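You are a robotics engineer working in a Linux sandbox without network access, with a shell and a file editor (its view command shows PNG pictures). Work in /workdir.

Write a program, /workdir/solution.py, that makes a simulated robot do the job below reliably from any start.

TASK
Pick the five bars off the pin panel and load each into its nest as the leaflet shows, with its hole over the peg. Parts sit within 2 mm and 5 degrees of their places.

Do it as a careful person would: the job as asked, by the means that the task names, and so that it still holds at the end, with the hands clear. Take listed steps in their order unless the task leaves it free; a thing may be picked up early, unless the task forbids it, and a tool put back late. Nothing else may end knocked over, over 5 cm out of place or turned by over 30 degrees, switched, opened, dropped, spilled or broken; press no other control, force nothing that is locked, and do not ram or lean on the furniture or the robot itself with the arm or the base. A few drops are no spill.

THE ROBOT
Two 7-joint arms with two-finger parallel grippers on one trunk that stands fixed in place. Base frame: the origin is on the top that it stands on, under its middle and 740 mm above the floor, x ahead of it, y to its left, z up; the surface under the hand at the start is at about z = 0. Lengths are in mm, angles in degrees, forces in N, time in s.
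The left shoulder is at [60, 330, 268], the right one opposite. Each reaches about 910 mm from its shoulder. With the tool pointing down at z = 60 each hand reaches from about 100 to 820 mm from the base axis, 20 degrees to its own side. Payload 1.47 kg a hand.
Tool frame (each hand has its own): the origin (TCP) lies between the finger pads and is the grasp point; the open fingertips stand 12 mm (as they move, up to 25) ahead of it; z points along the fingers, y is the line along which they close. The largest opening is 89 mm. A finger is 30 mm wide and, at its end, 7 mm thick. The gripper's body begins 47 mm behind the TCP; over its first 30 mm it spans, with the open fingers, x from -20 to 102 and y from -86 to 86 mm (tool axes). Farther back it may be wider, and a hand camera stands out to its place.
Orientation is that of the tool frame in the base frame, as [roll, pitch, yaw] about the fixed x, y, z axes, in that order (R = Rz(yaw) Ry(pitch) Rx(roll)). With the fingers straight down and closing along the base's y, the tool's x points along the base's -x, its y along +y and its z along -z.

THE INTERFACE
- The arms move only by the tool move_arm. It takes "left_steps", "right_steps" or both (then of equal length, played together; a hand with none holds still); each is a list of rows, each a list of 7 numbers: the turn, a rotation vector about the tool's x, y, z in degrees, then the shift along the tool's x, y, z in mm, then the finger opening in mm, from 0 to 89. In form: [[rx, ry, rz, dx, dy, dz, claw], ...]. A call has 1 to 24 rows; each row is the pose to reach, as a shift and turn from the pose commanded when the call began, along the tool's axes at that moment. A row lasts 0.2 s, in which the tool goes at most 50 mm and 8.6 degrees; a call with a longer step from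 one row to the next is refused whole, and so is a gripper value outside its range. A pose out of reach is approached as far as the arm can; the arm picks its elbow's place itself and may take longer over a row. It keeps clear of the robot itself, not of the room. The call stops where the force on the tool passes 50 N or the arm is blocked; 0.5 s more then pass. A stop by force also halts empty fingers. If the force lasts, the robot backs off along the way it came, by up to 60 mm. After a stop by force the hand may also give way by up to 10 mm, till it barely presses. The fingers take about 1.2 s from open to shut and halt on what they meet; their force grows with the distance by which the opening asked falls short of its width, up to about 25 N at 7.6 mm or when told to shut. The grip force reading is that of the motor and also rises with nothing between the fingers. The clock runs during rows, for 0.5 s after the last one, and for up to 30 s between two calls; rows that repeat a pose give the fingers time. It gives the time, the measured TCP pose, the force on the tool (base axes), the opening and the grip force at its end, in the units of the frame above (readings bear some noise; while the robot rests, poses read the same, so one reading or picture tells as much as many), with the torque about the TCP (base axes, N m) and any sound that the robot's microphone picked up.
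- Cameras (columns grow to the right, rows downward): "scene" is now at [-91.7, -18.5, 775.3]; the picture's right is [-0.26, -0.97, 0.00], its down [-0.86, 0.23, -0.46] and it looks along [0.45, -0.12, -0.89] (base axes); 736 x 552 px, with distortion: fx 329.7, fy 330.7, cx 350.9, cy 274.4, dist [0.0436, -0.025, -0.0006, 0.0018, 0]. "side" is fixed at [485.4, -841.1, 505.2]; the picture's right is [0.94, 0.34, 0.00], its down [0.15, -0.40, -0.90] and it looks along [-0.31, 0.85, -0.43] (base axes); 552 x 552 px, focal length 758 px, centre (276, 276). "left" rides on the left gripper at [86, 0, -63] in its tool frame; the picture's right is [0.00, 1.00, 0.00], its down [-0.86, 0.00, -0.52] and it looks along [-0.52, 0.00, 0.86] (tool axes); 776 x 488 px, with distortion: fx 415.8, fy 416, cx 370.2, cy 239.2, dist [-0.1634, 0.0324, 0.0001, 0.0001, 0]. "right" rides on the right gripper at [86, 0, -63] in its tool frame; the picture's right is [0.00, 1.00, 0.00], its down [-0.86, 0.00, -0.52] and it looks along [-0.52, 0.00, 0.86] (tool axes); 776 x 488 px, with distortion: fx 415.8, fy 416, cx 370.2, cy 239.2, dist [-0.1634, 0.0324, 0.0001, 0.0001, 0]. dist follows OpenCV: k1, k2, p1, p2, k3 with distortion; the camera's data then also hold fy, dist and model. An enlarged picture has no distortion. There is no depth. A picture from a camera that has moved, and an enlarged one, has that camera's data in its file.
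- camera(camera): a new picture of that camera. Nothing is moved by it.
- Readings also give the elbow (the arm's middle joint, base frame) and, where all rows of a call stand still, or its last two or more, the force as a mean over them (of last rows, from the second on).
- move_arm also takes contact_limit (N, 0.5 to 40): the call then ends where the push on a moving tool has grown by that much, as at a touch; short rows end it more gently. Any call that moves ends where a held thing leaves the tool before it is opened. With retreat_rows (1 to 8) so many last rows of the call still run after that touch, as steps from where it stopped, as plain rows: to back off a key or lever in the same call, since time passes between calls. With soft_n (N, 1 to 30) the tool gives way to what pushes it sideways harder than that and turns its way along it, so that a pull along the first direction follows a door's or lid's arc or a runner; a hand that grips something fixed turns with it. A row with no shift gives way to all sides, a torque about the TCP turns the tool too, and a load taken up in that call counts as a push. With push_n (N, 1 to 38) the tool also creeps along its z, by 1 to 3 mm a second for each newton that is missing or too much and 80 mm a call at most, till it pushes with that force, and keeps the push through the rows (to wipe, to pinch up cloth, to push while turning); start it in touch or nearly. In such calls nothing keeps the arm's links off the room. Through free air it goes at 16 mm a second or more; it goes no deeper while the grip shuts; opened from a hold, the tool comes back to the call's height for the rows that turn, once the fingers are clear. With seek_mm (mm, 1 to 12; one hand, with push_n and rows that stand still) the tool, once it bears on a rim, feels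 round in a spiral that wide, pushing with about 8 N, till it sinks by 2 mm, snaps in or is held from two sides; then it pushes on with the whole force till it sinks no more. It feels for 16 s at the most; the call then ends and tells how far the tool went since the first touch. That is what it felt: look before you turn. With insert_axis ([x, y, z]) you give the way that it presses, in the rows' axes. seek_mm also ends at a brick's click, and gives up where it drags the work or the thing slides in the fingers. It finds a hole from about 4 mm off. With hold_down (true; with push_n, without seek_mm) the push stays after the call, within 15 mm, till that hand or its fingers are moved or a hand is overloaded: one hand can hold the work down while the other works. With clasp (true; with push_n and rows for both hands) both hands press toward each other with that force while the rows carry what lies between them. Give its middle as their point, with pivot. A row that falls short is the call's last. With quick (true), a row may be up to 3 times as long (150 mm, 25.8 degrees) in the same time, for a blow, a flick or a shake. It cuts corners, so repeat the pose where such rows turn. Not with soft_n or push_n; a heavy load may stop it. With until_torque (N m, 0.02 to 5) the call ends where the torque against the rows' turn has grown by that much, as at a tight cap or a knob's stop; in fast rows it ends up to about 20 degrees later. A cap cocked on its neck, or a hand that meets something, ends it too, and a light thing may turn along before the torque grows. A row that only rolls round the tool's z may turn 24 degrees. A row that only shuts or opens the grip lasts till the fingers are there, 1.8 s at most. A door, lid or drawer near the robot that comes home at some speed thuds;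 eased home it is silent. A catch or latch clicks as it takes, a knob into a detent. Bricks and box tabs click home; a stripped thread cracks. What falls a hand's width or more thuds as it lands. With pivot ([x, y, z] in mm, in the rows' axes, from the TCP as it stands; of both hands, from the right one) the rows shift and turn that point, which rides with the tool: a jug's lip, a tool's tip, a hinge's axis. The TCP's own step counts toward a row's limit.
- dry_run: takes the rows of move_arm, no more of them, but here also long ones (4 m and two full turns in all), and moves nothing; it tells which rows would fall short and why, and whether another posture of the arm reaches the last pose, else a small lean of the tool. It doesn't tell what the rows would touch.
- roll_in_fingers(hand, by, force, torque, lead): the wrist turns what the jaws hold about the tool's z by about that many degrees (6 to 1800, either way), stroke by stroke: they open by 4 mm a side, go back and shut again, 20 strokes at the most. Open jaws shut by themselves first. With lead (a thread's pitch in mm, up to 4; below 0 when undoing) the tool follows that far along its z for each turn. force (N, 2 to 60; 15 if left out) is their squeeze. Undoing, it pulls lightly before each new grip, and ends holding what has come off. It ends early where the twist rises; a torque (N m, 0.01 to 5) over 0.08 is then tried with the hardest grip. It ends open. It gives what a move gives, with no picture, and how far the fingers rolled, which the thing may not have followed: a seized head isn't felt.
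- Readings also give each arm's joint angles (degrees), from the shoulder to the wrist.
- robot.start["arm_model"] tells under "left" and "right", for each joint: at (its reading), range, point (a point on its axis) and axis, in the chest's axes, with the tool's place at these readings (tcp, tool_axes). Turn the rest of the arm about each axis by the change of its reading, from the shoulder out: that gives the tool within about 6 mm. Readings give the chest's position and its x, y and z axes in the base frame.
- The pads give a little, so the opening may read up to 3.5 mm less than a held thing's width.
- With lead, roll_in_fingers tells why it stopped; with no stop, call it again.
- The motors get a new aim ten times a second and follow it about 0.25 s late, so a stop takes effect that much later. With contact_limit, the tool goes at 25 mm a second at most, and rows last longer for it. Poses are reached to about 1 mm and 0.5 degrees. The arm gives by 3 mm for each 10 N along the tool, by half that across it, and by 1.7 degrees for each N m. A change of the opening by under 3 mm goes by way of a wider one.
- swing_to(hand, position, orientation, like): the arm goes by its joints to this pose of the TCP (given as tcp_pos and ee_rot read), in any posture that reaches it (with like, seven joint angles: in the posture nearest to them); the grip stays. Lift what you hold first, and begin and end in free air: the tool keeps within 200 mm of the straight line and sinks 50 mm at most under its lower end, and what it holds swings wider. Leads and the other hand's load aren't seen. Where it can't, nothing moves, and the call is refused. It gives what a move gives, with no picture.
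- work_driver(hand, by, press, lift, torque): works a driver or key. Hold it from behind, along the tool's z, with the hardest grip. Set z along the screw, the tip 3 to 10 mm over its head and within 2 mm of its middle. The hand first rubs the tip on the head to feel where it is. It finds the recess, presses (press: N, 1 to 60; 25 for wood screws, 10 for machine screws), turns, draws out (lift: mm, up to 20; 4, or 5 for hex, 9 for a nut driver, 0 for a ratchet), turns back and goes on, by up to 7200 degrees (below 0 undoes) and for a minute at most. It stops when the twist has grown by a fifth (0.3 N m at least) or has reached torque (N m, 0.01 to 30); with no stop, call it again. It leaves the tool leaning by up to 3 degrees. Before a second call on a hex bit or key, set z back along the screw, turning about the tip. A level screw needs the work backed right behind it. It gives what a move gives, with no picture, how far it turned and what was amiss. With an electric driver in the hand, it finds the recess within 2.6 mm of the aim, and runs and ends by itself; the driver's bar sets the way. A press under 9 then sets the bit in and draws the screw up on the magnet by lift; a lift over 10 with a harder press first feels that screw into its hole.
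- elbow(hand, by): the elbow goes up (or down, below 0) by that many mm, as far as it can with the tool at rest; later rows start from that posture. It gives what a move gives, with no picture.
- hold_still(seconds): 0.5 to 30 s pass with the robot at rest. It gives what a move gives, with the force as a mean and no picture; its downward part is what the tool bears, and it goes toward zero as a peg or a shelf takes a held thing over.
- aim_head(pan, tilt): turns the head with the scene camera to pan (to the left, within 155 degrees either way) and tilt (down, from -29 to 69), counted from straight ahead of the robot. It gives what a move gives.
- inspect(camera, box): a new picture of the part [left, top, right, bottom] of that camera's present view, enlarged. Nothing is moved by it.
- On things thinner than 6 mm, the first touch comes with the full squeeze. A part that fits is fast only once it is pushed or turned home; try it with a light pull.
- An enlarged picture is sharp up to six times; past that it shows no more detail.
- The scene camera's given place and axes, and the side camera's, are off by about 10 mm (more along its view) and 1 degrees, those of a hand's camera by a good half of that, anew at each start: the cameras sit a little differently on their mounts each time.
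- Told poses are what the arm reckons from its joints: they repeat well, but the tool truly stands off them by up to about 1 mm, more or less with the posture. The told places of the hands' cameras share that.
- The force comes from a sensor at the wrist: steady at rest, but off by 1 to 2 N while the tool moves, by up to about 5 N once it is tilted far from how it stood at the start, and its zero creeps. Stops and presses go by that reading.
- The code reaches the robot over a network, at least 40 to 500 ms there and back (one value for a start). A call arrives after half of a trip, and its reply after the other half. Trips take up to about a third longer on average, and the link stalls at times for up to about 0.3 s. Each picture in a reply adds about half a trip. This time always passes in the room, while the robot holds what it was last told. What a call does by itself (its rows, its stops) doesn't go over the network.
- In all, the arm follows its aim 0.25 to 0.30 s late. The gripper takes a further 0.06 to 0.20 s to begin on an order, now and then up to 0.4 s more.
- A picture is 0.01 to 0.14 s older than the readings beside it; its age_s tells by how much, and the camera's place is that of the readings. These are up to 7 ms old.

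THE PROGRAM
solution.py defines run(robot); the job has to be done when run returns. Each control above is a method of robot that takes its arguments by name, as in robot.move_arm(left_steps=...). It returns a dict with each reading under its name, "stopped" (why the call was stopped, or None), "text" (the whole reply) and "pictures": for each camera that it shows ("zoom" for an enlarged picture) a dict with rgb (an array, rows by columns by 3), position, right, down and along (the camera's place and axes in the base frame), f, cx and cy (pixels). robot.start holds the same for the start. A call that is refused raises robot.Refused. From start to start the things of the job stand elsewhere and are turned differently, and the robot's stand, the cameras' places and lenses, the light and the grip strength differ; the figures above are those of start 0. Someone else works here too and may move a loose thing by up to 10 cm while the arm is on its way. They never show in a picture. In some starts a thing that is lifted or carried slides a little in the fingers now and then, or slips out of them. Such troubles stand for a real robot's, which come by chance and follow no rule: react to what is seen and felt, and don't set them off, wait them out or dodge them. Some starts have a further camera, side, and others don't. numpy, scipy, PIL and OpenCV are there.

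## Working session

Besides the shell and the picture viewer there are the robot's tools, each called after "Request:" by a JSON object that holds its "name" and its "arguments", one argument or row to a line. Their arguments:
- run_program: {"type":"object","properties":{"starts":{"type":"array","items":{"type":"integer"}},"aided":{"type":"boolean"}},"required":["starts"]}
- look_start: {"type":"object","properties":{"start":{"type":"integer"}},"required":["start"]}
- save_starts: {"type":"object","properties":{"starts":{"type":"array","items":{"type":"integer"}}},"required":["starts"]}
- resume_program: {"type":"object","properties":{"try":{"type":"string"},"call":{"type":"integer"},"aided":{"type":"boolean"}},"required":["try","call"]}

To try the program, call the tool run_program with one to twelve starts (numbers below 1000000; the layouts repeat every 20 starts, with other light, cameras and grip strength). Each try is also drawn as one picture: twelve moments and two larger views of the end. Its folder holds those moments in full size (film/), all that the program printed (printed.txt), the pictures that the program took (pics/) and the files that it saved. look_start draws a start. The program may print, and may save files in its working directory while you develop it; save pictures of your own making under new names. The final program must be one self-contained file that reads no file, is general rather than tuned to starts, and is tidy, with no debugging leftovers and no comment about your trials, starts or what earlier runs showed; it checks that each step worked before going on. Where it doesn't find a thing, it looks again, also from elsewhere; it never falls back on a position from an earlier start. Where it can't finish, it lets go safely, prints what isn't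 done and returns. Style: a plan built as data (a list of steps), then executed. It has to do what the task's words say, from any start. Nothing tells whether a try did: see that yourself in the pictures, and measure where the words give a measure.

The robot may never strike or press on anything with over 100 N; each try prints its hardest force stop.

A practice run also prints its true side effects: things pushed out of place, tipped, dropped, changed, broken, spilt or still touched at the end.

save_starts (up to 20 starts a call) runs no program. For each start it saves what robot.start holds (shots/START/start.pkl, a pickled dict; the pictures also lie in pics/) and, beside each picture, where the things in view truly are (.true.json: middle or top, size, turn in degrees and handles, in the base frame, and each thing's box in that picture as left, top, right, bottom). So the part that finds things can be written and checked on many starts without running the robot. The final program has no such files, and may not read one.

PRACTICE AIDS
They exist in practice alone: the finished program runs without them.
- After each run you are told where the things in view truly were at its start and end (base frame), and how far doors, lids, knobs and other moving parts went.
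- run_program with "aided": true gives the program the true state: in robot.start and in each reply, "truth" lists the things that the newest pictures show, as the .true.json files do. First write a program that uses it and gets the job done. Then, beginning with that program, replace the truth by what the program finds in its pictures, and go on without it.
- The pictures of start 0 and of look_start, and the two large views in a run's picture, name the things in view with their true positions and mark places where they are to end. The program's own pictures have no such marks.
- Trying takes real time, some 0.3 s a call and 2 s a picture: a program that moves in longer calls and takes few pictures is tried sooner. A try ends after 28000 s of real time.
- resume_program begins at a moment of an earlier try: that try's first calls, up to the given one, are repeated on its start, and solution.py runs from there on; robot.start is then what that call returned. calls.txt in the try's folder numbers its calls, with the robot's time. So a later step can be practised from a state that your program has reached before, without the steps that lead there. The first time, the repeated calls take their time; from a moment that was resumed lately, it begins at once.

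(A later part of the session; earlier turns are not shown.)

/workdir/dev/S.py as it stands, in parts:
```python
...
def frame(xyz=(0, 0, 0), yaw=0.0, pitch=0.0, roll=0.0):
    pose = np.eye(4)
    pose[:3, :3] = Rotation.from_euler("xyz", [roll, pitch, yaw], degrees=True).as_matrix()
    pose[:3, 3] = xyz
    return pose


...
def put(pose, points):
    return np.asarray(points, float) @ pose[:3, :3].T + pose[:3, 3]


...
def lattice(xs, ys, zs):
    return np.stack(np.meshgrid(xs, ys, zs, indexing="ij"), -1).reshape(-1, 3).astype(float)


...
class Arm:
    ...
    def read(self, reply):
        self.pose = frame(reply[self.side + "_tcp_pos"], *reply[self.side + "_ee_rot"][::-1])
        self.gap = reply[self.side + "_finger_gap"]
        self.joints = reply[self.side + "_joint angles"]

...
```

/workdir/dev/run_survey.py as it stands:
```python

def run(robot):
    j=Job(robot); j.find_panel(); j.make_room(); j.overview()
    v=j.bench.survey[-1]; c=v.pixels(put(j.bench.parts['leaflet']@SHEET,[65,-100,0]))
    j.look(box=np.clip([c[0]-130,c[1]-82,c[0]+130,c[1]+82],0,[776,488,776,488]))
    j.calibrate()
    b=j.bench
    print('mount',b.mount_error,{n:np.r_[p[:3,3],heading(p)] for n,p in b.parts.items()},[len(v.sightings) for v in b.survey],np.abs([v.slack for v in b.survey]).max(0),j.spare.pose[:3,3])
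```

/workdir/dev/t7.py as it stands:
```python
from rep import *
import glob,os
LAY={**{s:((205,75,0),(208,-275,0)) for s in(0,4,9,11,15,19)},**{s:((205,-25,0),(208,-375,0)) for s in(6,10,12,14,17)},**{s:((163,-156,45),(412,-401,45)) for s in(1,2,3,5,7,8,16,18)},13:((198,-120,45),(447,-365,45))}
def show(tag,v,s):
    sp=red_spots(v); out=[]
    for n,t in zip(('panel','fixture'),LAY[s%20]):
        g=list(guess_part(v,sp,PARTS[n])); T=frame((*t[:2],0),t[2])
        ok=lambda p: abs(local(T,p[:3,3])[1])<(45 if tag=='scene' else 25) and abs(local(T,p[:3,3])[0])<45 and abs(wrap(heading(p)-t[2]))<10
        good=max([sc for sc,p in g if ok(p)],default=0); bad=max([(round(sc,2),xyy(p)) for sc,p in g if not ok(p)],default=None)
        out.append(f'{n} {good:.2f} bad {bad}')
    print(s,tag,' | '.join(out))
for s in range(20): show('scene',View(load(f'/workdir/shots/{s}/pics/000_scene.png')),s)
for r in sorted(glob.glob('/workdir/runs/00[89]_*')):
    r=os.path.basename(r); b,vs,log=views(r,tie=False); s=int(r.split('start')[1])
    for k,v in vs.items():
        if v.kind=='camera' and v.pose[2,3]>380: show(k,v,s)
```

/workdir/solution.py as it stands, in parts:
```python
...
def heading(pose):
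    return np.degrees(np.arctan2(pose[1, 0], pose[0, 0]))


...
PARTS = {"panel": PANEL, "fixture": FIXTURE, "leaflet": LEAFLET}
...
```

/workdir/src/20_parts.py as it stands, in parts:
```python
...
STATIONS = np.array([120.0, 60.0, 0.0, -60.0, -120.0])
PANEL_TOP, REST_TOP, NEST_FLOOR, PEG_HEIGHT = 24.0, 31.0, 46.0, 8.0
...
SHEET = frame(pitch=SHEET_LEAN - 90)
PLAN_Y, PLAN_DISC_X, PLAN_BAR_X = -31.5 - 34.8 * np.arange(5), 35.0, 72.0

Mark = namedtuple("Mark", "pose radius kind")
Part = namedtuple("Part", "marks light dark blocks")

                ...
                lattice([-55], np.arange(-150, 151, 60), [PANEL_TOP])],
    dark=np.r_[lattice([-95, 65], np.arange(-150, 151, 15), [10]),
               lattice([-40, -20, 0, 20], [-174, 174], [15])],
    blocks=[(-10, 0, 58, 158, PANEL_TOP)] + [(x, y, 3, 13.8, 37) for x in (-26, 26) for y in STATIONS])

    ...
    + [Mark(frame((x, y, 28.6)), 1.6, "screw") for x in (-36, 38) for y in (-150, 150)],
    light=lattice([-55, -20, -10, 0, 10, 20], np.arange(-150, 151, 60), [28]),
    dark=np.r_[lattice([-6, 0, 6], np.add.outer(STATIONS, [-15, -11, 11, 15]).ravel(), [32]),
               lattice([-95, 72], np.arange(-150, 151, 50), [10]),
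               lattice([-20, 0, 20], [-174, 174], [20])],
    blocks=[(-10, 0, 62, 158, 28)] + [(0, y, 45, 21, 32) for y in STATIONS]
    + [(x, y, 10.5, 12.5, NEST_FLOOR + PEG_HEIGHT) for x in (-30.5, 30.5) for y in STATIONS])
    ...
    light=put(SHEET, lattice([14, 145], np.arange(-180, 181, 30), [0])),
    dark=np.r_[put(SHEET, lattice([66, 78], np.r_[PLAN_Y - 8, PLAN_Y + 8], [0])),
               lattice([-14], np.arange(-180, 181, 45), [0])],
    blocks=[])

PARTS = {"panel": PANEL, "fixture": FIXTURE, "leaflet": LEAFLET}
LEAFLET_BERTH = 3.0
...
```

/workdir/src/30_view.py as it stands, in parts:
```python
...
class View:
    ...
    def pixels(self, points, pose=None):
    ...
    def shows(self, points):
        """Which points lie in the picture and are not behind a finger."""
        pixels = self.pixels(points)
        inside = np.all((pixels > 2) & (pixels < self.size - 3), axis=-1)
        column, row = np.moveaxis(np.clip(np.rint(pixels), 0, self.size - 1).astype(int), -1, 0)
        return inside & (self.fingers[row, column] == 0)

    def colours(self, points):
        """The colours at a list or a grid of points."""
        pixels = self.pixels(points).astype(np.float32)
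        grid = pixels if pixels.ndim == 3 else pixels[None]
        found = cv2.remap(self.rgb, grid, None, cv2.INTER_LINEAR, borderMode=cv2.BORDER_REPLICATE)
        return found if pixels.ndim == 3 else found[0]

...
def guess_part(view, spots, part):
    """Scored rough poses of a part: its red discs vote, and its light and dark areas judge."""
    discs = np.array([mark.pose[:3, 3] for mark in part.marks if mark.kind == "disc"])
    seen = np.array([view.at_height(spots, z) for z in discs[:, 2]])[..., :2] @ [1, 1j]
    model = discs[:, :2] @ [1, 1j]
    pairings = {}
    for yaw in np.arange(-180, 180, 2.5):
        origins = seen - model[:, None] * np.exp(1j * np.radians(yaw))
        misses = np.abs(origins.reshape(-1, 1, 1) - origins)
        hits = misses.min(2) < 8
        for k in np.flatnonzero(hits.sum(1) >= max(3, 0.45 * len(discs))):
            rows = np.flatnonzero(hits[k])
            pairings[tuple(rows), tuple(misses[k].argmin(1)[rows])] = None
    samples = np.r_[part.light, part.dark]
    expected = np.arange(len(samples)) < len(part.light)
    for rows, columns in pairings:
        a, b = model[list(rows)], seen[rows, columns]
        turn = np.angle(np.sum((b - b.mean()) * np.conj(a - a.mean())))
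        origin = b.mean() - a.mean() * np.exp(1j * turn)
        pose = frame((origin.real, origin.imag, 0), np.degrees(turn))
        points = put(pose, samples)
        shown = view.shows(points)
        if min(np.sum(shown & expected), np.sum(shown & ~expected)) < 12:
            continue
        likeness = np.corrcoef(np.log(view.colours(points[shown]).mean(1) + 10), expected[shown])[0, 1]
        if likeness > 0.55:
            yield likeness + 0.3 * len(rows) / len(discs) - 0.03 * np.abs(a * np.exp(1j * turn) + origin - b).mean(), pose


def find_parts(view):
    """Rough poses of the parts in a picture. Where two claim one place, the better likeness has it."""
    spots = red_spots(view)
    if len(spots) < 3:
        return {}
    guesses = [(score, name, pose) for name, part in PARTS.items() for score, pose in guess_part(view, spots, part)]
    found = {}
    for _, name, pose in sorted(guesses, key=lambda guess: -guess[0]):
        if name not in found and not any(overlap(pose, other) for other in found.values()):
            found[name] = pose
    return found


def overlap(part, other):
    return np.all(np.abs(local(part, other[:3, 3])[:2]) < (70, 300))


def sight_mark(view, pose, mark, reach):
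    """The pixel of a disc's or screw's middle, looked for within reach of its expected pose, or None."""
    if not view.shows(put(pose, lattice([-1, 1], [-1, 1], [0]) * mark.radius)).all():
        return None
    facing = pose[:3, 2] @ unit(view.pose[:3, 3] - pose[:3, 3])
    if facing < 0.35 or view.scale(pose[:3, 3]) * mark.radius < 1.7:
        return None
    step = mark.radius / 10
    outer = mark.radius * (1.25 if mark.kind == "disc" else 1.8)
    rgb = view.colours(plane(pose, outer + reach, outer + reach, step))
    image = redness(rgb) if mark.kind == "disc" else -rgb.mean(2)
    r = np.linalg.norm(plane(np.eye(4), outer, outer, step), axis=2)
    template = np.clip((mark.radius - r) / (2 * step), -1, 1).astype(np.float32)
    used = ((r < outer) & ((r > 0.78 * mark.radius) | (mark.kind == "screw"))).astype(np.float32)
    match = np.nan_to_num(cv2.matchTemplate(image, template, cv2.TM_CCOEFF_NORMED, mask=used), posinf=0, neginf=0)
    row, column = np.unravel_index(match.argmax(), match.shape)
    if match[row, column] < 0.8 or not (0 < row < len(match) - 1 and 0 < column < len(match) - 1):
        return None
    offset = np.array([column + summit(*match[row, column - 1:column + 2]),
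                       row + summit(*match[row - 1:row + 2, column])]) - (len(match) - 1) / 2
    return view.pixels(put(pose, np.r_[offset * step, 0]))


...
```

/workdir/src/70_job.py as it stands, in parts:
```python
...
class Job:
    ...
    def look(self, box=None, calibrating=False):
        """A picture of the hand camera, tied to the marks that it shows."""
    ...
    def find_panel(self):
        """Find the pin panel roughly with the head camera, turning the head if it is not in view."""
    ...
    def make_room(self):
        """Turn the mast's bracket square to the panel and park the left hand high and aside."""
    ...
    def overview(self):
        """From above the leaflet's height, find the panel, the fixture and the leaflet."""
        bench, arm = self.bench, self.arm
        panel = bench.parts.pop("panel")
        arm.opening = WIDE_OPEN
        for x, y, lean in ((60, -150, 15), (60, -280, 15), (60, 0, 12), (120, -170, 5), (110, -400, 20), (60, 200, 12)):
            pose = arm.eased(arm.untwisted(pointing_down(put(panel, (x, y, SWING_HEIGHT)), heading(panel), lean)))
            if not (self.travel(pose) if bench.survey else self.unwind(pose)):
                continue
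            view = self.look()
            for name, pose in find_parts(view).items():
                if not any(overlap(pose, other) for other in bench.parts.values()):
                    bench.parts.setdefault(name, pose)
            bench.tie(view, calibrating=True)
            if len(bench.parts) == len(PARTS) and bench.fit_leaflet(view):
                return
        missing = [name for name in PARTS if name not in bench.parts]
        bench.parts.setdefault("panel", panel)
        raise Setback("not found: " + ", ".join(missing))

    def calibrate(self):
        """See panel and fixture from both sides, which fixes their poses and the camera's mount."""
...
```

```bash
cd /workdir && python - <<'E'
s=open('src/20_parts.py').read()
s=s.replace("""               lattice([-40, -20, 0, 20], [-174, 174], [15])],""","""               lattice([-50, -25, 0, 20, 40], [-170, -180, 170, 180], [15])],""")
s=s.replace("""               lattice([-20, 0, 20], [-174, 174], [20])],""","""               lattice([-62, -52, 0, 50], [-170, -180, 170, 180], [20])],""")
s=s.replace("""lattice([-55, -20, -10, 0, 10, 20], np.arange(-150, 151, 60), [28])""","""lattice([-60, -50, -20, -10, 0, 10, 20, 30], np.arange(-150, 151, 60), [27])""")
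s=s.replace("lattice([-6, 0, 6], np.add.outer(STATIONS, [-15, -11, 11, 15]).ravel(), [32])","lattice([-6, 0, 6], np.r_[STATIONS - 14, STATIONS + 14], [32])")
open('src/20_parts.py','w').write(s)
s=open('src/30_view.py').read()
a=s.index("        likeness = np.corrcoef"); b=s.index("def find_parts")
s=s[:a]+'''        level, light = view.colours(points[shown])[:, 2], expected[shown]
        bright = np.clip((level / np.median(level[light]) - 0.72) / 0.15, -1, 1)
        likeness = (bright[light].mean() - bright[~light].mean()) / 2
        miss = np.abs(a * np.exp(1j * turn) + origin - b).mean()
        if likeness > 0.35:
            yield likeness + 0.5 * len(rows) / len(discs) - 0.03 * miss, pose


'''+s[b:]
open('src/30_view.py','w').write(s)
E
cd dev && sed -i 's/round(sc,2)/round(float(sc),2)/' t7.py && python t7.py
```

```text
0 scene panel 1.29 bad (0.81, [213.9, 155.7, -0.7]) | fixture 1.23 bad (1.12, [212.4, -191.8, -0.8])
1 scene panel 1.10 bad (0.8, [229.1, -190.5, 44.7]) | fixture 1.06 bad (0.97, [192.3, -143.8, 44.6])
2 scene panel 1.10 bad (0.78, [199.4, -199.7, 45.7]) | fixture 1.36 bad (1.09, [370.0, -359.6, 43.7])
3 scene panel 0.96 bad (0.58, [377.7, -405.9, -142.0]) | fixture 0.00 bad (0.79, [165.9, -126.2, 45.9])
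4 scene panel 1.25 bad (0.86, [208.8, 23.5, -0.8]) | fixture 1.20 bad (1.11, [208.9, -205.6, -0.7])
5 scene panel 1.15 bad (0.91, [196.5, -198.3, 45.2]) | fixture 1.12 bad (0.88, [449.7, -442.7, 45.2])
6 scene panel 1.24 bad (0.94, [189.3, -81.4, 0.2]) | fixture 0.00 bad (0.92, [196.7, -21.7, 0.0])
7 scene panel 1.03 bad (0.81, [405.4, -434.6, -135.1]) | fixture 0.00 bad None
8 scene panel 1.08 bad (0.78, [406.0, -450.2, -135.7]) | fixture 0.00 bad None
9 scene panel 1.34 bad (1.07, [196.2, 19.4, 0.1]) | fixture 1.17 bad (1.15, [203.3, 79.7, 0.3])
10 scene panel 1.24 bad (1.03, [196.5, -95.8, -0.2]) | fixture 0.90 bad (0.87, [200.0, -320.7, 1.5])
11 scene panel 1.12 bad (0.81, [215.9, 11.6, -1.0]) | fixture 1.23 bad (1.15, [214.9, -217.7, -0.5])
12 scene panel 1.25 bad (0.82, [187.4, 52.7, -0.4]) | fixture 0.00 bad (0.95, [194.0, -7.0, -0.7])
13 scene panel 1.12 bad (0.96, [247.0, -159.6, 44.8]) | fixture 1.15 bad (1.1, [408.9, -318.4, 44.9])
14 scene panel 1.10 bad (0.85, [203.6, -88.7, -0.1]) | fixture 0.61 bad (0.93, [210.8, -28.8, 0.2])
15 scene panel 1.22 bad (0.98, [187.3, 1.0, -1.0]) | fixture 1.23 bad (1.09, [185.7, -227.9, -1.0])
16 scene panel 1.14 bad (0.85, [202.5, -200.9, 44.4]) | fixture 0.00 bad (0.94, [165.6, -154.0, 44.4])
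17 scene panel 1.32 bad (1.04, [192.5, -88.3, 0.1]) | fixture 0.00 bad (1.04, [199.6, -27.8, 0.3])
18 scene panel 1.04 bad (0.73, [183.7, -211.8, 44.6]) | fixture 0.00 bad None
19 scene panel 1.17 bad (0.95, [203.7, 3.4, 0.3]) | fixture 1.26 bad (1.14, [210.2, -225.5, 0.5])
1 5 panel 1.06 bad (0.9, [372.4, -443.3, -136.9]) | fixture 1.33 bad (1.26, [456.6, -443.7, 44.4])
1 8 panel 1.15 bad (1.0, [374.2, -442.6, -134.5]) | fixture 1.39 bad (1.08, [370.2, -359.7, 45.3])
1 15 panel 1.00 bad (0.89, [406.4, -400.6, 45.5]) | fixture 1.18 bad (1.08, [369.7, -356.7, 45.5])
1 18 panel 0.00 bad (0.66, [319.5, 43.8, -147.2]) | fixture 0.00 bad None
1 21 panel 1.07 bad (1.06, [372.5, -442.2, -134.7]) | fixture 1.39 bad (1.1, [370.1, -360.4, 45.5])
11 5 panel 1.31 bad (1.04, [206.5, 20.6, 0.4]) | fixture 1.38 bad (1.18, [211.6, -325.8, 0.4])
12 17 panel 1.20 bad (0.98, [207.4, -81.8, -0.5]) | fixture 1.09 bad (1.11, [213.9, -18.9, -0.5])
13 5 panel 1.37 bad (1.0, [246.1, -155.1, 45.4]) | fixture 1.37 bad (1.17, [495.6, -397.2, 45.4])
14 17 panel 1.14 bad (0.93, [92.6, -381.4, 179.9]) | fixture 1.33 bad (1.1, [211.4, -32.6, -0.1])
2 9 panel 1.21 bad (0.8, [209.4, -197.8, 45.5]) | fixture 1.40 bad (1.22, [459.5, -438.2, 45.6])
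3 9 panel 0.00 bad (0.82, [401.5, -404.6, 44.0]) | fixture 1.20 bad (1.13, [449.3, -445.9, 44.0])
3 12 panel 1.07 bad (0.87, [202.1, -205.4, 45.1]) | fixture 1.38 bad (1.07, [365.7, -364.8, 45.0])
3 19 panel 0.96 bad (0.66, [205.6, -200.4, 43.9]) | fixture 0.00 bad (1.02, [167.3, -154.0, 44.8])
4 5 panel 1.35 bad (0.96, [205.0, 14.2, -0.1]) | fixture 1.37 bad (1.16, [208.2, -333.4, -0.1])
5 9 panel 1.32 bad (0.99, [206.7, -203.9, 45.2]) | fixture 1.43 bad (1.21, [459.7, -451.4, 45.2])
6 17 panel 1.19 bad (0.91, [207.3, -82.0, -0.5]) | fixture 1.39 bad (1.09, [208.7, -314.9, -0.4])
8 5 panel 1.22 bad (0.94, [379.4, -443.2, -134.4]) | fixture 1.43 bad (1.22, [459.2, -444.6, 45.3])
9 5 panel 1.47 bad (1.1, [198.5, 19.8, 0.3]) | fixture 1.30 bad (1.12, [202.4, -326.6, 0.2])
```

```bash
cd /workdir && python - <<'E'
s=open('src/20_parts.py').read()
a=s.index("    dark=np.r_[lattice([-95, 65]"); b=s.index("    blocks=[(-10, 0, 58")
s=s[:a]+'''    dark=[lattice([-95, 65], np.arange(-150, 151, 15), [10])]
    + [lattice([-50, -25, 0, 20, 40], [170 * end, 180 * end], [15]) for end in (-1, 1)],
'''+s[b:]
a=s.index("    dark=np.r_[lattice([-6, 0, 6]"); b=s.index("    blocks=[(-10, 0, 62")
s=s[:a]+'''    dark=[lattice([-6, 0, 6], np.r_[STATIONS - 14, STATIONS + 14], [32]), lattice([-95, 72], np.arange(-150, 151, 50), [10])]
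    + [lattice([-62, -52, 0, 50], [170 * end, 180 * end], [20]) for end in (-1, 1)],
'''+s[b:]
a=s.index("    dark=np.r_[put(SHEET"); b=s.index("    blocks=[])")
s=s[:a]+'''    dark=[put(SHEET, lattice([66, 78], np.r_[PLAN_Y - 8, PLAN_Y + 8], [0])), lattice([-14], np.arange(-180, 181, 45), [0])],
'''+s[b:]
s=s.replace('Part = namedtuple("Part", "marks light dark blocks")','''Part = namedtuple("Part", "marks light dark blocks")  # blocks: x, y, half length, half width, top''')
open('src/20_parts.py','w').write(s)
s=open('src/30_view.py').read()
a=s.index("    samples = np.r_[part.light"); b=s.index("def find_parts")
s=s[:a]+'''    for rows, columns in pairings:
        a, b = model[list(rows)], seen[rows, columns]
        turn = np.angle(np.sum((b - b.mean()) * np.conj(a - a.mean())))
        origin = b.mean() - a.mean() * np.exp(1j * turn)
        pose = frame((origin.real, origin.imag, 0), np.degrees(turn))
        areas = [put(pose, area) for area in [part.light] + part.dark]
        light, *dark = [view.colours(area)[view.shows(area), 2] for area in areas]
        if len(light) < 12 or sum(map(len, dark)) < 12:
            continue
        shares = [np.clip((area / np.percentile(light, 70) - 0.55) / 0.3, 0, 1).mean() for area in [light] + dark if len(area) > 3]
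        likeness = shares[0] - (np.mean(shares[1:]) + max(shares[1:])) / 2
        miss = np.abs(a * np.exp(1j * turn) + origin - b).mean()
        if likeness > 0.35:
            yield likeness + 0.5 * len(rows) / len(discs) - 0.03 * miss, pose


'''+s[b:]
open('src/30_view.py','w').write(s)
E
cd dev && python t7.py
```

```text
0 scene panel 1.29 bad None | fixture 0.87 bad (0.96, [220.7, 96.0, -0.7])
1 scene panel 1.11 bad None | fixture 0.94 bad (0.93, [192.3, -143.8, 44.6])
2 scene panel 1.14 bad (0.72, [283.7, -437.9, -136.3]) | fixture 1.22 bad (0.88, [370.0, -359.6, 43.7])
3 scene panel 0.99 bad None | fixture 0.00 bad (0.73, [165.9, -126.2, 45.9])
4 scene panel 1.24 bad None | fixture 0.91 bad (0.84, [216.9, 84.4, -0.5])
5 scene panel 1.15 bad (0.81, [196.5, -198.3, 45.2]) | fixture 0.99 bad None
6 scene panel 1.26 bad (0.75, [189.3, -81.4, 0.2]) | fixture 0.00 bad (0.85, [196.7, -21.7, 0.0])
7 scene panel 1.04 bad (0.8, [405.4, -434.6, -135.1]) | fixture 0.00 bad None
8 scene panel 1.13 bad (0.59, [364.7, -408.5, -134.6]) | fixture 0.00 bad None
9 scene panel 1.34 bad (0.89, [196.2, 19.4, 0.1]) | fixture 0.77 bad (1.06, [203.3, 79.7, 0.3])
10 scene panel 1.23 bad (0.9, [196.5, -95.8, -0.2]) | fixture 0.00 bad None
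11 scene panel 1.12 bad (0.66, [215.9, 11.6, -1.0]) | fixture 0.90 bad (0.91, [214.9, -217.7, -0.5])
12 scene panel 1.27 bad None | fixture 0.00 bad (0.87, [194.0, -7.0, -0.7])
13 scene panel 1.14 bad (0.91, [247.0, -159.6, 44.8]) | fixture 0.92 bad (0.79, [408.9, -318.4, 44.9])
14 scene panel 1.17 bad (0.8, [203.6, -88.7, -0.1]) | fixture 0.00 bad (0.85, [210.8, -28.8, 0.2])
15 scene panel 1.22 bad (0.87, [187.3, 1.0, -1.0]) | fixture 0.91 bad (0.91, [195.9, 60.9, -1.2])
16 scene panel 1.17 bad (0.78, [202.5, -200.9, 44.4]) | fixture 0.00 bad (0.88, [165.6, -154.0, 44.4])
17 scene panel 1.32 bad (0.9, [192.5, -88.3, 0.1]) | fixture 0.00 bad (0.97, [199.6, -27.8, 0.3])
18 scene panel 1.10 bad None | fixture 0.00 bad None
19 scene panel 1.19 bad (0.89, [203.7, 3.4, 0.3]) | fixture 0.96 bad (0.83, [210.2, -225.5, 0.5])
1 5 panel 1.11 bad (0.93, [372.4, -443.3, -136.9]) | fixture 1.33 bad (1.13, [456.6, -443.7, 44.4])
1 8 panel 1.18 bad (1.0, [374.2, -442.6, -134.5]) | fixture 1.37 bad (0.91, [455.4, -443.9, 45.4])
1 15 panel 1.08 bad (0.81, [406.4, -400.6, 45.5]) | fixture 1.16 bad (1.02, [369.7, -356.7, 45.5])
1 18 panel 0.00 bad None | fixture 0.00 bad None
1 21 panel 1.06 bad (0.99, [372.5, -442.2, -134.7]) | fixture 1.38 bad (0.96, [370.1, -360.4, 45.5])
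11 5 panel 1.30 bad (1.06, [155.2, -269.4, -179.5]) | fixture 1.35 bad (0.99, [211.6, -325.8, 0.4])
12 17 panel 0.96 bad (0.81, [209.0, 99.8, -0.5]) | fixture 1.02 bad (1.03, [213.9, -18.9, -0.5])
13 5 panel 1.32 bad (0.94, [416.3, -397.3, -134.4]) | fixture 1.36 bad (1.02, [495.6, -397.2, 45.4])
14 17 panel 1.06 bad (0.91, [152.2, -383.6, -179.9]) | fixture 1.32 bad (1.05, [211.4, -32.6, -0.1])
2 9 panel 1.17 bad (0.75, [372.0, -439.4, -138.9]) | fixture 1.40 bad (1.05, [459.5, -438.2, 45.6])
3 9 panel 0.00 bad (0.71, [401.5, -404.6, 44.0]) | fixture 1.20 bad (0.99, [491.0, -489.1, 44.0])
3 12 panel 1.06 bad (0.81, [403.4, -410.2, 45.0]) | fixture 1.38 bad (0.93, [450.3, -449.4, 45.0])
3 19 panel 1.01 bad (0.67, [205.6, -200.4, 43.9]) | fixture 0.00 bad (1.03, [167.3, -154.0, 44.8])
4 5 panel 1.34 bad (0.86, [152.5, -277.0, -179.8]) | fixture 1.33 bad (1.02, [88.5, 75.5, 179.9])
5 9 panel 1.29 bad (0.9, [411.1, -411.3, 45.1]) | fixture 1.41 bad (0.96, [81.1, -243.4, -134.8])
6 17 panel 1.00 bad (0.68, [183.9, -376.3, 179.2]) | fixture 1.30 bad (0.96, [178.3, -376.6, 179.2])
8 5 panel 1.18 bad (1.0, [379.4, -443.2, -134.4]) | fixture 1.42 bad (0.97, [459.2, -444.6, 45.3])
9 5 panel 1.47 bad (0.97, [146.4, -270.5, -179.7]) | fixture 1.27 bad (1.05, [204.1, 80.9, 0.2])
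```

```bash
cd /workdir && python - <<'E'
s=open('src/20_parts.py').read()
a=s.index("Mark = namedtuple"); b=s.index("PARTS = {")
s=s[:a]+'''# A part is known by its marks, by points where it is light, and by areas that have at most a given
# share of that light. Its blocks are (x, y, half length, half width, top).
Mark = namedtuple("Mark", "pose radius kind")
Part = namedtuple("Part", "marks light dark blocks")
ROW = np.arange(-150, 151, 30)

PANEL = Part(
    marks=[Mark(frame((-55, y, PANEL_TOP)), 9.45, "disc") for y in STATIONS]
    + [Mark(frame((x, y, 24.6)), 1.6, "screw") for x in (-52, 32) for y in (-146, 146)],
    light=np.r_[lattice([-12, 12, 42], np.add.outer(STATIONS, [-15, 15, 30]).ravel(), [PANEL_TOP]),
                lattice([-55], ROW[::2], [PANEL_TOP])],
    dark=[(lattice([-95, 65], ROW, [10]), 0.7)]
    + [(lattice([-50, -25, 0, 20, 40], [170 * end, 180 * end], [15]), 0.7) for end in (-1, 1)],
    blocks=[(-10, 0, 58, 158, PANEL_TOP)] + [(x, y, 3, 13.8, 37) for x in (-26, 26) for y in STATIONS])

FIXTURE = Part(
    marks=[Mark(frame((-61.2, y, 20.1), pitch=-36), 10.4, "disc") for y in STATIONS]
    + [Mark(frame((9 * s, y + 14 * s, 32.6)), 1.6, "screw") for y in STATIONS for s in (-1, 1)]
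    + [Mark(frame((x, y, 28.6)), 1.6, "screw") for x in (-36, 38) for y in (-150, 150)],
    light=lattice([-60, -50, -20, -10, 0, 10, 20, 30], ROW[::2], [27]),
    dark=[(lattice([-6, 0, 6], np.r_[STATIONS - 14, STATIONS + 14], [32]), 0.5), (lattice([-95, 72], ROW, [10]), 0.7)]
    + [(lattice([-62, -52, 0, 50], [170 * end, 180 * end], [20]), 0.7) for end in (-1, 1)],
    blocks=[(-10, 0, 62, 158, 28)] + [(0, y, 45, 21, 32) for y in STATIONS]
    + [(x, y, 10.5, 12.5, NEST_FLOOR + PEG_HEIGHT) for x in (-30.5, 30.5) for y in STATIONS])

LEAFLET = Part(
    marks=[Mark(SHEET @ frame((x + dx * k, y + dy * k, 0)), 5.8, "disc") for k in range(5)
           for x, y, dx, dy in ((64, 171, -5.4, -32), (PLAN_DISC_X, PLAN_Y[0], 0, -34.8), (200, 171, -5.4, -32))],
    light=put(SHEET, lattice([14, 145], np.arange(-180, 181, 30), [0])),
    dark=[(put(SHEET, lattice([66, 78], np.r_[PLAN_Y - 8, PLAN_Y + 8], [0])), 0.7), (lattice([-14], ROW, [0]), 0.8)],
    blocks=[])

'''+s[b:]
open('src/20_parts.py','w').write(s)
s=open('src/30_view.py').read()
a=s.index("        areas = [put"); b=s.index("        miss = np.abs(a")
s=s[:a]+'''        areas = [(put(pose, points), level) for points, level in [(part.light, 0.7)] + part.dark]
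        blues = [(view.colours(points)[view.shows(points), 2], level) for points, level in areas]
        if len(blues[0][0]) < 12 or sum(len(blue) > 3 for blue, _ in blues) < 3:
            continue
        white = np.percentile(blues[0][0], 70)
        light, *dark = [np.clip((blue / white - level) / 0.25 + 0.5, 0, 1).mean() for blue, level in blues if len(blue) > 3]
        likeness = light - (np.mean(dark) + max(dark)) / 2
'''+s[b:]
open('src/30_view.py','w').write(s)
E
cd dev && python t7.py; cd ..; cat src/[0-9]*.py dev/run_survey.py dev/tail_rec.py > solution.py
```

```text
0 scene panel 1.33 bad None | fixture 0.87 bad (0.89, [212.4, -191.8, -0.8])
1 scene panel 1.13 bad None | fixture 0.93 bad (0.8, [192.3, -143.8, 44.6])
2 scene panel 1.15 bad (0.76, [283.7, -437.9, -136.3]) | fixture 1.23 bad (0.85, [370.0, -359.6, 43.7])
3 scene panel 1.01 bad None | fixture 0.00 bad None
4 scene panel 1.28 bad None | fixture 0.93 bad (0.79, [208.9, -205.6, -0.7])
5 scene panel 1.16 bad (0.82, [196.5, -198.3, 45.2]) | fixture 0.98 bad None
6 scene panel 1.31 bad (0.76, [189.3, -81.4, 0.2]) | fixture 0.00 bad None
7 scene panel 1.06 bad (0.8, [405.4, -434.6, -135.1]) | fixture 0.00 bad None
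8 scene panel 1.15 bad (0.6, [364.7, -408.5, -134.6]) | fixture 0.00 bad None
9 scene panel 1.38 bad (0.92, [196.2, 19.4, 0.1]) | fixture 0.77 bad (0.85, [203.3, 79.7, 0.3])
10 scene panel 1.28 bad (0.92, [196.5, -95.8, -0.2]) | fixture 0.00 bad None
11 scene panel 1.15 bad (0.67, [215.9, 11.6, -1.0]) | fixture 0.91 bad (0.91, [214.9, -217.7, -0.5])
12 scene panel 1.32 bad None | fixture 0.00 bad (0.76, [194.0, -7.0, -0.7])
13 scene panel 1.18 bad (0.93, [247.0, -159.6, 44.8]) | fixture 0.93 bad (0.78, [408.9, -318.4, 44.9])
14 scene panel 1.22 bad (0.81, [203.6, -88.7, -0.1]) | fixture 0.00 bad None
15 scene panel 1.27 bad (0.89, [187.3, 1.0, -1.0]) | fixture 0.92 bad (0.83, [185.7, -227.9, -1.0])
16 scene panel 1.19 bad (0.79, [202.5, -200.9, 44.4]) | fixture 0.00 bad None
17 scene panel 1.38 bad (0.92, [192.5, -88.3, 0.1]) | fixture 0.00 bad (0.83, [199.6, -27.8, 0.3])
18 scene panel 1.12 bad None | fixture 0.00 bad None
19 scene panel 1.22 bad (0.9, [203.7, 3.4, 0.3]) | fixture 0.97 bad (0.83, [210.2, -225.5, 0.5])
1 5 panel 1.15 bad (0.91, [372.4, -443.3, -136.9]) | fixture 1.28 bad (1.12, [456.6, -443.7, 44.4])
1 8 panel 1.19 bad (0.93, [374.2, -442.6, -134.5]) | fixture 1.36 bad (0.92, [455.4, -443.9, 45.4])
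1 15 panel 1.11 bad (0.8, [406.4, -400.6, 45.5]) | fixture 1.08 bad (0.92, [369.7, -356.7, 45.5])
1 18 panel 0.00 bad None | fixture 0.00 bad None
1 21 panel 1.10 bad (0.97, [409.7, -406.5, 45.4]) | fixture 1.25 bad (0.94, [370.1, -360.4, 45.5])
11 5 panel 1.32 bad (1.0, [155.2, -269.4, -179.5]) | fixture 1.31 bad (0.97, [211.6, -325.8, 0.4])
12 17 panel 0.97 bad (0.81, [209.0, 99.8, -0.5]) | fixture 1.00 bad (0.99, [213.9, -18.9, -0.5])
13 5 panel 1.34 bad (0.94, [416.3, -397.3, -134.4]) | fixture 1.35 bad (1.04, [120.8, -195.1, -134.7])
14 17 panel 1.10 bad (0.83, [152.2, -383.6, -179.9]) | fixture 1.31 bad (1.01, [211.4, -32.6, -0.1])
2 9 panel 1.18 bad (0.74, [393.0, -428.0, -134.1]) | fixture 1.34 bad (1.03, [459.5, -438.2, 45.6])
3 9 panel 0.00 bad (0.71, [401.5, -404.6, 44.0]) | fixture 1.14 bad (0.98, [491.0, -489.1, 44.0])
3 12 panel 1.07 bad (0.84, [403.4, -410.2, 45.0]) | fixture 1.37 bad (0.92, [450.3, -449.4, 45.0])
3 19 panel 1.03 bad (0.68, [205.6, -200.4, 43.9]) | fixture 0.00 bad (0.86, [167.3, -154.0, 44.8])
4 5 panel 1.35 bad (0.85, [202.5, -270.8, -0.1]) | fixture 1.26 bad (1.04, [88.5, 75.5, 179.9])
5 9 panel 1.31 bad (0.92, [411.1, -411.3, 45.1]) | fixture 1.36 bad (1.12, [81.1, -243.4, -134.8])
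6 17 panel 1.02 bad (0.7, [183.9, -376.3, 179.2]) | fixture 1.28 bad (0.9, [178.3, -376.6, 179.2])
8 5 panel 1.18 bad (1.01, [379.4, -443.2, -134.4]) | fixture 1.37 bad (0.96, [459.2, -444.6, 45.3])
9 5 panel 1.48 bad (0.91, [146.4, -270.5, -179.7]) | fixture 1.26 bad (0.97, [202.4, -326.6, 0.2])
```

```bash
cd /workdir && python - <<'E'
s=open('src/30_view.py').read()
a=s.index("    found = {}\n"); b=s.index("def sight_mark")
s=s[:a]+'''    found = {}
    for _, name, pose in sorted(guesses, key=lambda guess: -guess[0]):
        if is_new(name, pose, found):
            found[name] = pose
    return found


def is_new(name, pose, found):
    """Whether a part is not among those found, and claims none of their discs."""
    def discs(name, pose):
        return np.array([(pose @ mark.pose)[:2, 3] for mark in PARTS[name].marks if mark.kind == "disc"])

    return name not in found and all(np.linalg.norm(discs(name, pose)[:, None] - discs(*other), axis=2).min() > 35
                                     for other in found.items())


'''+s[b:]
open('src/30_view.py','w').write(s)
s=open('src/70_job.py').read()
s=s.replace('''                if not any(overlap(pose, other) for other in bench.parts.values()):
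                    bench.parts.setdefault(name, pose)
''','''                if is_new(name, pose, bench.parts):
                    bench.parts[name] = pose
''')
open('src/70_job.py','w').write(s)
E
cat > dev/run_survey.py <<'E'

def run(robot):
    j=Job(robot); j.find_panel(); j.make_room(); j.overview()
    v=j.bench.survey[-1]; c=v.pixels(put(j.bench.parts['leaflet']@SHEET,[65,-100,0]))
    j.look(box=np.clip([c[0]-130,c[1]-82,c[0]+130,c[1]+82],0,[776,488,776,488]))
    j.calibrate()
    b=j.bench
    print('mount',b.mount_error,*[np.r_[p[:2,3],heading(p)] for n,p in b.parts.items()],[len(v.sightings) for v in b.survey],np.abs([v.slack for v in b.survey]).max(0),j.arm.joints)
E
cat src/[0-9]*.py dev/run_survey.py dev/tail_rec.py > solution.py
```

```text
(no output)
```

Request:
{"name": "run_program", "arguments": {
  "starts": [1,2,3,6,9,11,12,14,15,16,17,18]
}}

```text
start 1: the program ran to its end; ended at 28 s after 19 calls; force stops 0; side effects: none; picture: runs/009_start1/film.png
truly, at the start (base frame, mm): drilled brass bar middle [161.0, -158.0, 34.0], turned 135.0 degrees; drilled black bar middle [102.0, -79.0, 27.0], turned -43.0 degrees; drilled blue bar middle [247.0, -240.0, 34.0], turned -45.0 degrees; drilled steel bar middle [120.0, -113.0, 34.0], turned 135.0 degrees; drilled red bar middle [222.0, -212.0, 27.0], turned 136.0 degrees; leaflet middle [427.0, -114.0, 133.0], turned -49.0 degrees
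truly, at the end (base frame, mm): drilled brass bar middle [161.0, -158.0, 34.0], turned 135.0 degrees; drilled black bar middle [102.0, -79.0, 27.0], turned -43.0 degrees; drilled blue bar middle [247.0, -240.0, 34.0], turned -45.0 degrees; drilled steel bar middle [120.0, -113.0, 34.0], turned 135.0 degrees; drilled red bar middle [222.0, -212.0, 27.0], turned 136.0 degrees; leaflet middle [427.0, -114.0, 133.0], turned -49.0 degrees
mount [ 1.57  2.69 -0.81  0.19 -0.12  0.28] [ 353.92 -178.13   41.65] [ 162.54 -155.92   45.04] [ 412.31 -401.13   45.02] [7, 16, 9, 11, 10] [0.1  0.32 0.19 0.04 0.02 0.02] [51.5, -63.7, 28.2, 166.4, 22.2, 75.0, 14.0]

start 2: the program ran to its end; ended at 27 s after 19 calls; force stops 0; side effects: none; picture: runs/009_start2/film.png
truly, at the start (base frame, mm): drilled brass bar middle [170.0, -145.0, 32.0], turned 131.0 degrees; drilled black bar middle [110.0, -89.0, 27.0], turned -28.0 degrees; drilled blue bar middle [223.0, -234.0, 27.0], turned -43.0 degrees; drilled steel bar middle [144.0, -119.0, 27.0], turned 131.0 degrees; drilled red bar middle [205.0, -198.0, 34.0], turned 135.0 degrees; leaflet middle [437.0, -111.0, 133.0], turned -28.0 degrees
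truly, at the end (base frame, mm): drilled brass bar middle [170.0, -145.0, 32.0], turned 131.0 degrees; drilled black bar middle [110.0, -89.0, 27.0], turned -28.0 degrees; drilled blue bar middle [223.0, -234.0, 27.0], turned -43.0 degrees; drilled steel bar middle [144.0, -119.0, 27.0], turned 131.0 degrees; drilled red bar middle [205.0, -198.0, 34.0], turned 135.0 degrees; leaflet middle [437.0, -111.0, 133.0], turned -28.0 degrees
mount [ 6.42  0.69 -1.01  0.61 -0.59  0.4 ] [ 391.74 -195.99   62.06] [ 411.96 -400.9    44.9 ] [ 162.75 -155.15   44.92] [10, 19, 12, 12, 9] [0.08 0.18 0.37 0.12 0.04 0.13] [48.5, -65.6, 30.7, 166.2, 25.0, 76.1, 11.4]

start 3: the program ran to its end; ended at 29 s after 22 calls; force stops 0; side effects: none; picture: runs/009_start3/film.png
truly, at the start (base frame, mm): drilled brass bar middle [168.0, -182.0, 27.0], turned 125.0 degrees; drilled black bar middle [78.0, -71.0, 34.0], turned -45.0 degrees; drilled blue bar middle [255.0, -232.0, 34.0], turned -44.0 degrees; drilled steel bar middle [102.0, -94.0, 27.0], turned 131.0 degrees; drilled red bar middle [210.0, -222.0, 27.0], turned 141.0 degrees; leaflet middle [410.0, -121.0, 133.0], turned -50.0 degrees
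truly, at the end (base frame, mm): drilled brass bar middle [168.0, -182.0, 27.0], turned 125.0 degrees; drilled black bar middle [78.0, -71.0, 34.0], turned -45.0 degrees; drilled blue bar middle [255.0, -232.0, 34.0], turned -44.0 degrees; drilled steel bar middle [102.0, -94.0, 27.0], turned 131.0 degrees; drilled red bar middle [210.0, -222.0, 27.0], turned 141.0 degrees; leaflet middle [410.0, -121.0, 133.0], turned -50.0 degrees
mount [ 1.49  4.27 -2.34 -0.49  0.06  0.23] [ 334.67 -183.85   39.9 ] [ 162.02 -155.93   44.88] [ 411.11 -401.78   44.9 ] [5, 10, 16, 11, 11, 10] [0.2  0.21 0.37 0.11 0.06 0.05] [53.6, -63.2, 26.8, 166.8, 20.8, 73.8, 15.7]

start 6: the program ran to its end; ended at 37 s after 19 calls; force stops 0; side effects: none; picture: runs/009_start6/film.png
truly, at the start (base frame, mm): drilled brass bar middle [193.0, -4.0, 27.0], turned 77.0 degrees; drilled black bar middle [190.0, 97.0, 33.0], turned -85.0 degrees; drilled blue bar middle [205.0, -145.0, 34.0], turned -90.0 degrees; drilled steel bar middle [205.0, 35.0, 34.0], turned 90.0 degrees; drilled red bar middle [213.0, -53.0, 27.0], turned 92.0 degrees; leaflet middle [500.0, -296.0, 133.0], turned -75.0 degrees
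truly, at the end (base frame, mm): drilled brass bar middle [193.0, -4.0, 27.0], turned 77.0 degrees; drilled black bar middle [190.0, 97.0, 33.0], turned -85.0 degrees; drilled blue bar middle [205.0, -145.0, 34.0], turned -90.0 degrees; drilled steel bar middle [205.0, 35.0, 34.0], turned 90.0 degrees; drilled red bar middle [213.0, -53.0, 27.0], turned 92.0 degrees
mount [ 0.66 -0.2   3.75  0.35 -0.03 -0.37] [ 406.78 -323.19   15.73] [ 207.68 -375.11   -0.11] [205.17 -25.15  -0.05] [10, 11, 12, 12, 9] [0.16 0.26 0.13 0.08 0.03 0.04] [23.7, -23.7, 49.6, 141.6, 15.7, 53.4, 62.0]

start 9: the program ran to its end; ended at 31 s after 19 calls; force stops 0; side effects: none; picture: runs/009_start9/film.png
truly, at the start (base frame, mm): drilled brass bar middle [216.0, 75.0, 34.0], turned 90.0 degrees; drilled black bar middle [205.0, 195.0, 34.0], turned -90.0 degrees; drilled blue bar middle [205.0, -45.0, 34.0], turned -90.0 degrees; drilled steel bar middle [205.0, 135.0, 34.0], turned 90.0 degrees; drilled red bar middle [205.0, 15.0, 34.0], turned 90.0 degrees; leaflet middle [481.0, -174.0, 133.0], turned -93.0 degrees
truly, at the end (base frame, mm): drilled brass bar middle [216.0, 75.0, 34.0], turned 90.0 degrees; drilled black bar middle [205.0, 195.0, 34.0], turned -90.0 degrees; drilled blue bar middle [205.0, -45.0, 34.0], turned -90.0 degrees; drilled steel bar middle [205.0, 135.0, 34.0], turned 90.0 degrees; drilled red bar middle [205.0, 15.0, 34.0], turned 90.0 degrees; leaflet middle [481.0, -174.0, 133.0], turned -93.0 degrees
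mount [-2.05  5.63 -0.41 -0.11 -0.52  0.13] [ 384.45 -171.22   -2.56] [205.35  74.84  -0.19] [ 207.14 -275.17   -0.22] [10, 12, 13, 14, 10] [0.13 0.09 0.1  0.03 0.03 0.05] [63.7, 3.3, 15.4, 122.3, -8.1, 53.8, 84.2]

start 11: the program ran to its end; ended at 26 s after 19 calls; force stops 0; side effects: none; picture: runs/009_start11/film.png
truly, at the start (base frame, mm): drilled brass bar middle [215.0, 99.0, 27.0], turned 97.0 degrees; drilled black bar middle [192.0, 178.0, 27.0], turned -76.0 degrees; drilled blue bar middle [205.0, -45.0, 34.0], turned -90.0 degrees; drilled steel bar middle [205.0, 135.0, 34.0], turned 90.0 degrees; drilled red bar middle [191.0, -5.0, 27.0], turned 94.0 degrees; leaflet middle [465.0, -152.0, 133.0], turned -104.0 degrees
truly, at the end (base frame, mm): drilled brass bar middle [215.0, 99.0, 27.0], turned 97.0 degrees; drilled black bar middle [192.0, 178.0, 27.0], turned -76.0 degrees; drilled blue bar middle [205.0, -45.0, 34.0], turned -90.0 degrees; drilled steel bar middle [205.0, 135.0, 34.0], turned 90.0 degrees; drilled red bar middle [191.0, -5.0, 27.0], turned 94.0 degrees; leaflet middle [465.0, -152.0, 133.0], turned -104.0 degrees
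mount [-5.95  0.25 -3.63  0.06 -0.23  0.27] [ 370.89 -128.95  -13.42] [ 207.8  -275.03   -0.04] [204.88  75.    -0.02] [10, 11, 8, 11, 10] [0.06 0.28 0.35 0.07 0.03 0.03] [66.4, 3.3, 12.7, 122.3, -7.7, 53.8, 83.5]

start 12: the program ran to its end; ended at 33 s after 19 calls; force stops 0; side effects: none; picture: runs/009_start12/film.png
truly, at the start (base frame, mm): drilled brass bar middle [205.0, -25.0, 34.0], turned 90.0 degrees; drilled black bar middle [205.0, 95.0, 34.0], turned -90.0 degrees; drilled blue bar middle [205.0, -145.0, 34.0], turned -90.0 degrees; drilled steel bar middle [192.0, 55.0, 27.0], turned 75.0 degrees; drilled red bar middle [205.0, -85.0, 34.0], turned 90.0 degrees; leaflet middle [512.0, -254.0, 133.0], turned -78.0 degrees
truly, at the end (base frame, mm): drilled brass bar middle [205.0, -25.0, 34.0], turned 90.0 degrees; drilled black bar middle [205.0, 95.0, 34.0], turned -90.0 degrees; drilled blue bar middle [205.0, -145.0, 34.0], turned -90.0 degrees; drilled steel bar middle [192.0, 55.0, 27.0], turned 75.0 degrees; drilled red bar middle [205.0, -85.0, 34.0], turned 90.0 degrees
mount [ 3.5  -1.77  0.45  0.01 -0.34 -0.52] [204.33 -24.87  -0.14] [ 417.31 -275.81   12.52] [ 206.51 -374.75   -0.1 ] [10, 12, 8, 11, 10] [0.27 0.17 0.13 0.07 0.07 0.06] [21.5, -25.1, 51.9, 141.7, 17.6, 53.7, 60.5]

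start 14: the program ran to its end; ended at 39 s after 19 calls; force stops 0; side effects: none; picture: runs/009_start14/film.png
truly, at the start (base frame, mm): drilled brass bar middle [218.0, -4.0, 27.0], turned 87.0 degrees; drilled black bar middle [205.0, 95.0, 34.0], turned -90.0 degrees; drilled blue bar middle [215.0, -120.0, 27.0], turned -98.0 degrees; drilled steel bar middle [205.0, 35.0, 34.0], turned 90.0 degrees; drilled red bar middle [217.0, -63.0, 27.0], turned 86.0 degrees; leaflet middle [519.0, -314.0, 133.0], turned -74.0 degrees
truly, at the end (base frame, mm): drilled brass bar middle [218.0, -4.0, 27.0], turned 87.0 degrees; drilled black bar middle [205.0, 95.0, 34.0], turned -90.0 degrees; drilled blue bar middle [215.0, -120.0, 27.0], turned -98.0 degrees; drilled steel bar middle [205.0, 35.0, 34.0], turned 90.0 degrees; drilled red bar middle [217.0, -63.0, 27.0], turned 86.0 degrees
mount [ 5.17  4.22 -0.39  0.59  0.25  0.18] [ 207.21 -374.89   -0.15] [204.99 -24.97  -0.11] [ 425.55 -373.29   16.08] [10, 12, 10, 12, 10] [0.2  0.14 0.09 0.05 0.02 0.03] [23.0, -23.8, 50.5, 141.6, 15.6, 53.5, 62.2]

start 15: the program ran to its end; ended at 29 s after 19 calls; force stops 0; side effects: none; picture: runs/009_start15/film.png
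truly, at the start (base frame, mm): drilled brass bar middle [205.0, 75.0, 34.0], turned 90.0 degrees; drilled black bar middle [205.0, 195.0, 34.0], turned -90.0 degrees; drilled blue bar middle [205.0, -45.0, 34.0], turned -90.0 degrees; drilled steel bar middle [205.0, 135.0, 34.0], turned 90.0 degrees; drilled red bar middle [192.0, 14.0, 32.0], turned 84.0 degrees; leaflet middle [459.0, -221.0, 133.0], turned -99.0 degrees
truly, at the end (base frame, mm): drilled brass bar middle [205.0, 75.0, 34.0], turned 90.0 degrees; drilled black bar middle [205.0, 195.0, 34.0], turned -90.0 degrees; drilled blue bar middle [205.0, -45.0, 34.0], turned -90.0 degrees; drilled steel bar middle [205.0, 135.0, 34.0], turned 90.0 degrees; drilled red bar middle [192.0, 14.0, 32.0], turned 84.0 degrees
mount [-5.5   2.2  -8.05 -0.36 -0.64  0.67] [205.2   74.95  -0.11] [ 207.55 -275.07   -0.12] [ 363.29 -208.07   -8.13] [9, 10, 8, 10, 9] [0.22 0.26 0.57 0.06 0.05 0.01] [64.5, 3.1, 14.5, 122.6, -8.2, 53.3, 84.2]

start 16: the program ran to its end; ended at 25 s after 19 calls; force stops 0; side effects: none; picture: runs/009_start16/film.png
truly, at the start (base frame, mm): drilled brass bar middle [163.0, -156.0, 34.0], turned 135.0 degrees; drilled black bar middle [78.0, -71.0, 34.0], turned -45.0 degrees; drilled blue bar middle [247.0, -240.0, 34.0], turned -45.0 degrees; drilled steel bar middle [120.0, -113.0, 34.0], turned 135.0 degrees; drilled red bar middle [200.0, -173.0, 27.0], turned 139.0 degrees; leaflet middle [502.0, -209.0, 133.0], turned -55.0 degrees
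truly, at the end (base frame, mm): drilled brass bar middle [163.0, -156.0, 34.0], turned 135.0 degrees; drilled black bar middle [78.0, -71.0, 34.0], turned -45.0 degrees; drilled blue bar middle [247.0, -240.0, 34.0], turned -45.0 degrees; drilled steel bar middle [120.0, -113.0, 34.0], turned 135.0 degrees; drilled red bar middle [200.0, -173.0, 27.0], turned 139.0 degrees; leaflet middle [502.0, -209.0, 133.0], turned -55.0 degrees
mount [  1.5   -1.75 -12.39  -0.32   0.07   0.52] [ 412.15 -401.12   44.93] [ 423.35 -265.84   35.87] [ 162.79 -155.53   44.97] [10, 15, 8, 12, 11] [0.05 0.3  0.11 0.05 0.01 0.03] [49.8, -65.0, 29.5, 166.5, 23.7, 75.5, 12.1]

start 17: the program ran to its end; ended at 36 s after 19 calls; force stops 0; side effects: none; picture: runs/009_start17/film.png
truly, at the start (base frame, mm): drilled brass bar middle [207.0, -25.0, 34.0], turned 90.0 degrees; drilled black bar middle [205.0, 95.0, 34.0], turned -90.0 degrees; drilled blue bar middle [205.0, -145.0, 34.0], turned -90.0 degrees; drilled steel bar middle [207.0, 62.0, 27.0], turned 87.0 degrees; drilled red bar middle [205.0, -85.0, 34.0], turned 90.0 degrees; leaflet middle [435.0, -251.0, 133.0], turned -85.0 degrees
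truly, at the end (base frame, mm): drilled brass bar middle [207.0, -25.0, 34.0], turned 90.0 degrees; drilled black bar middle [205.0, 95.0, 34.0], turned -90.0 degrees; drilled blue bar middle [205.0, -145.0, 34.0], turned -90.0 degrees; drilled steel bar middle [207.0, 62.0, 27.0], turned 87.0 degrees; drilled red bar middle [205.0, -85.0, 34.0], turned 90.0 degrees; leaflet middle [435.0, -251.0, 133.0], turned -85.0 degrees
mount [ 1.08 -5.61  5.05  0.49 -0.19  0.14] [204.34 -25.62  -0.02] [ 337.78 -259.8     5.14] [ 207.11 -375.55   -0.07] [10, 12, 14, 13, 10] [0.19 0.12 0.32 0.1  0.05 0.03] [23.6, -23.7, 50.0, 141.8, 15.3, 53.3, 62.3]

start 18: the program ran to its end; ended at 26 s after 19 calls; force stops 0; side effects: none; picture: runs/009_start18/film.png
truly, at the start (base frame, mm): drilled brass bar middle [189.0, -167.0, 27.0], turned 129.0 degrees; drilled black bar middle [95.0, -97.0, 27.0], turned -58.0 degrees; drilled blue bar middle [216.0, -229.0, 27.0], turned -46.0 degrees; drilled steel bar middle [138.0, -126.0, 27.0], turned 138.0 degrees; drilled red bar middle [205.0, -198.0, 34.0], turned 135.0 degrees; leaflet middle [462.0, -107.0, 133.0], turned -40.0 degrees
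truly, at the end (base frame, mm): drilled brass bar middle [189.0, -167.0, 27.0], turned 129.0 degrees; drilled black bar middle [95.0, -97.0, 27.0], turned -58.0 degrees; drilled blue bar middle [216.0, -229.0, 27.0], turned -46.0 degrees; drilled steel bar middle [138.0, -126.0, 27.0], turned 138.0 degrees; drilled red bar middle [205.0, -198.0, 34.0], turned 135.0 degrees; leaflet middle [462.0, -107.0, 133.0], turned -40.0 degrees
mount [ 1.36  4.73  1.87  0.18 -0.27 -0.1 ] [ 400.51 -181.78   50.61] [ 412.37 -401.27   44.95] [ 162.97 -155.75   44.97] [10, 15, 9, 11, 9] [0.09 0.22 0.08 0.07 0.02 0.03] [49.9, -64.8, 29.5, 166.5, 23.6, 75.3, 12.7]
```

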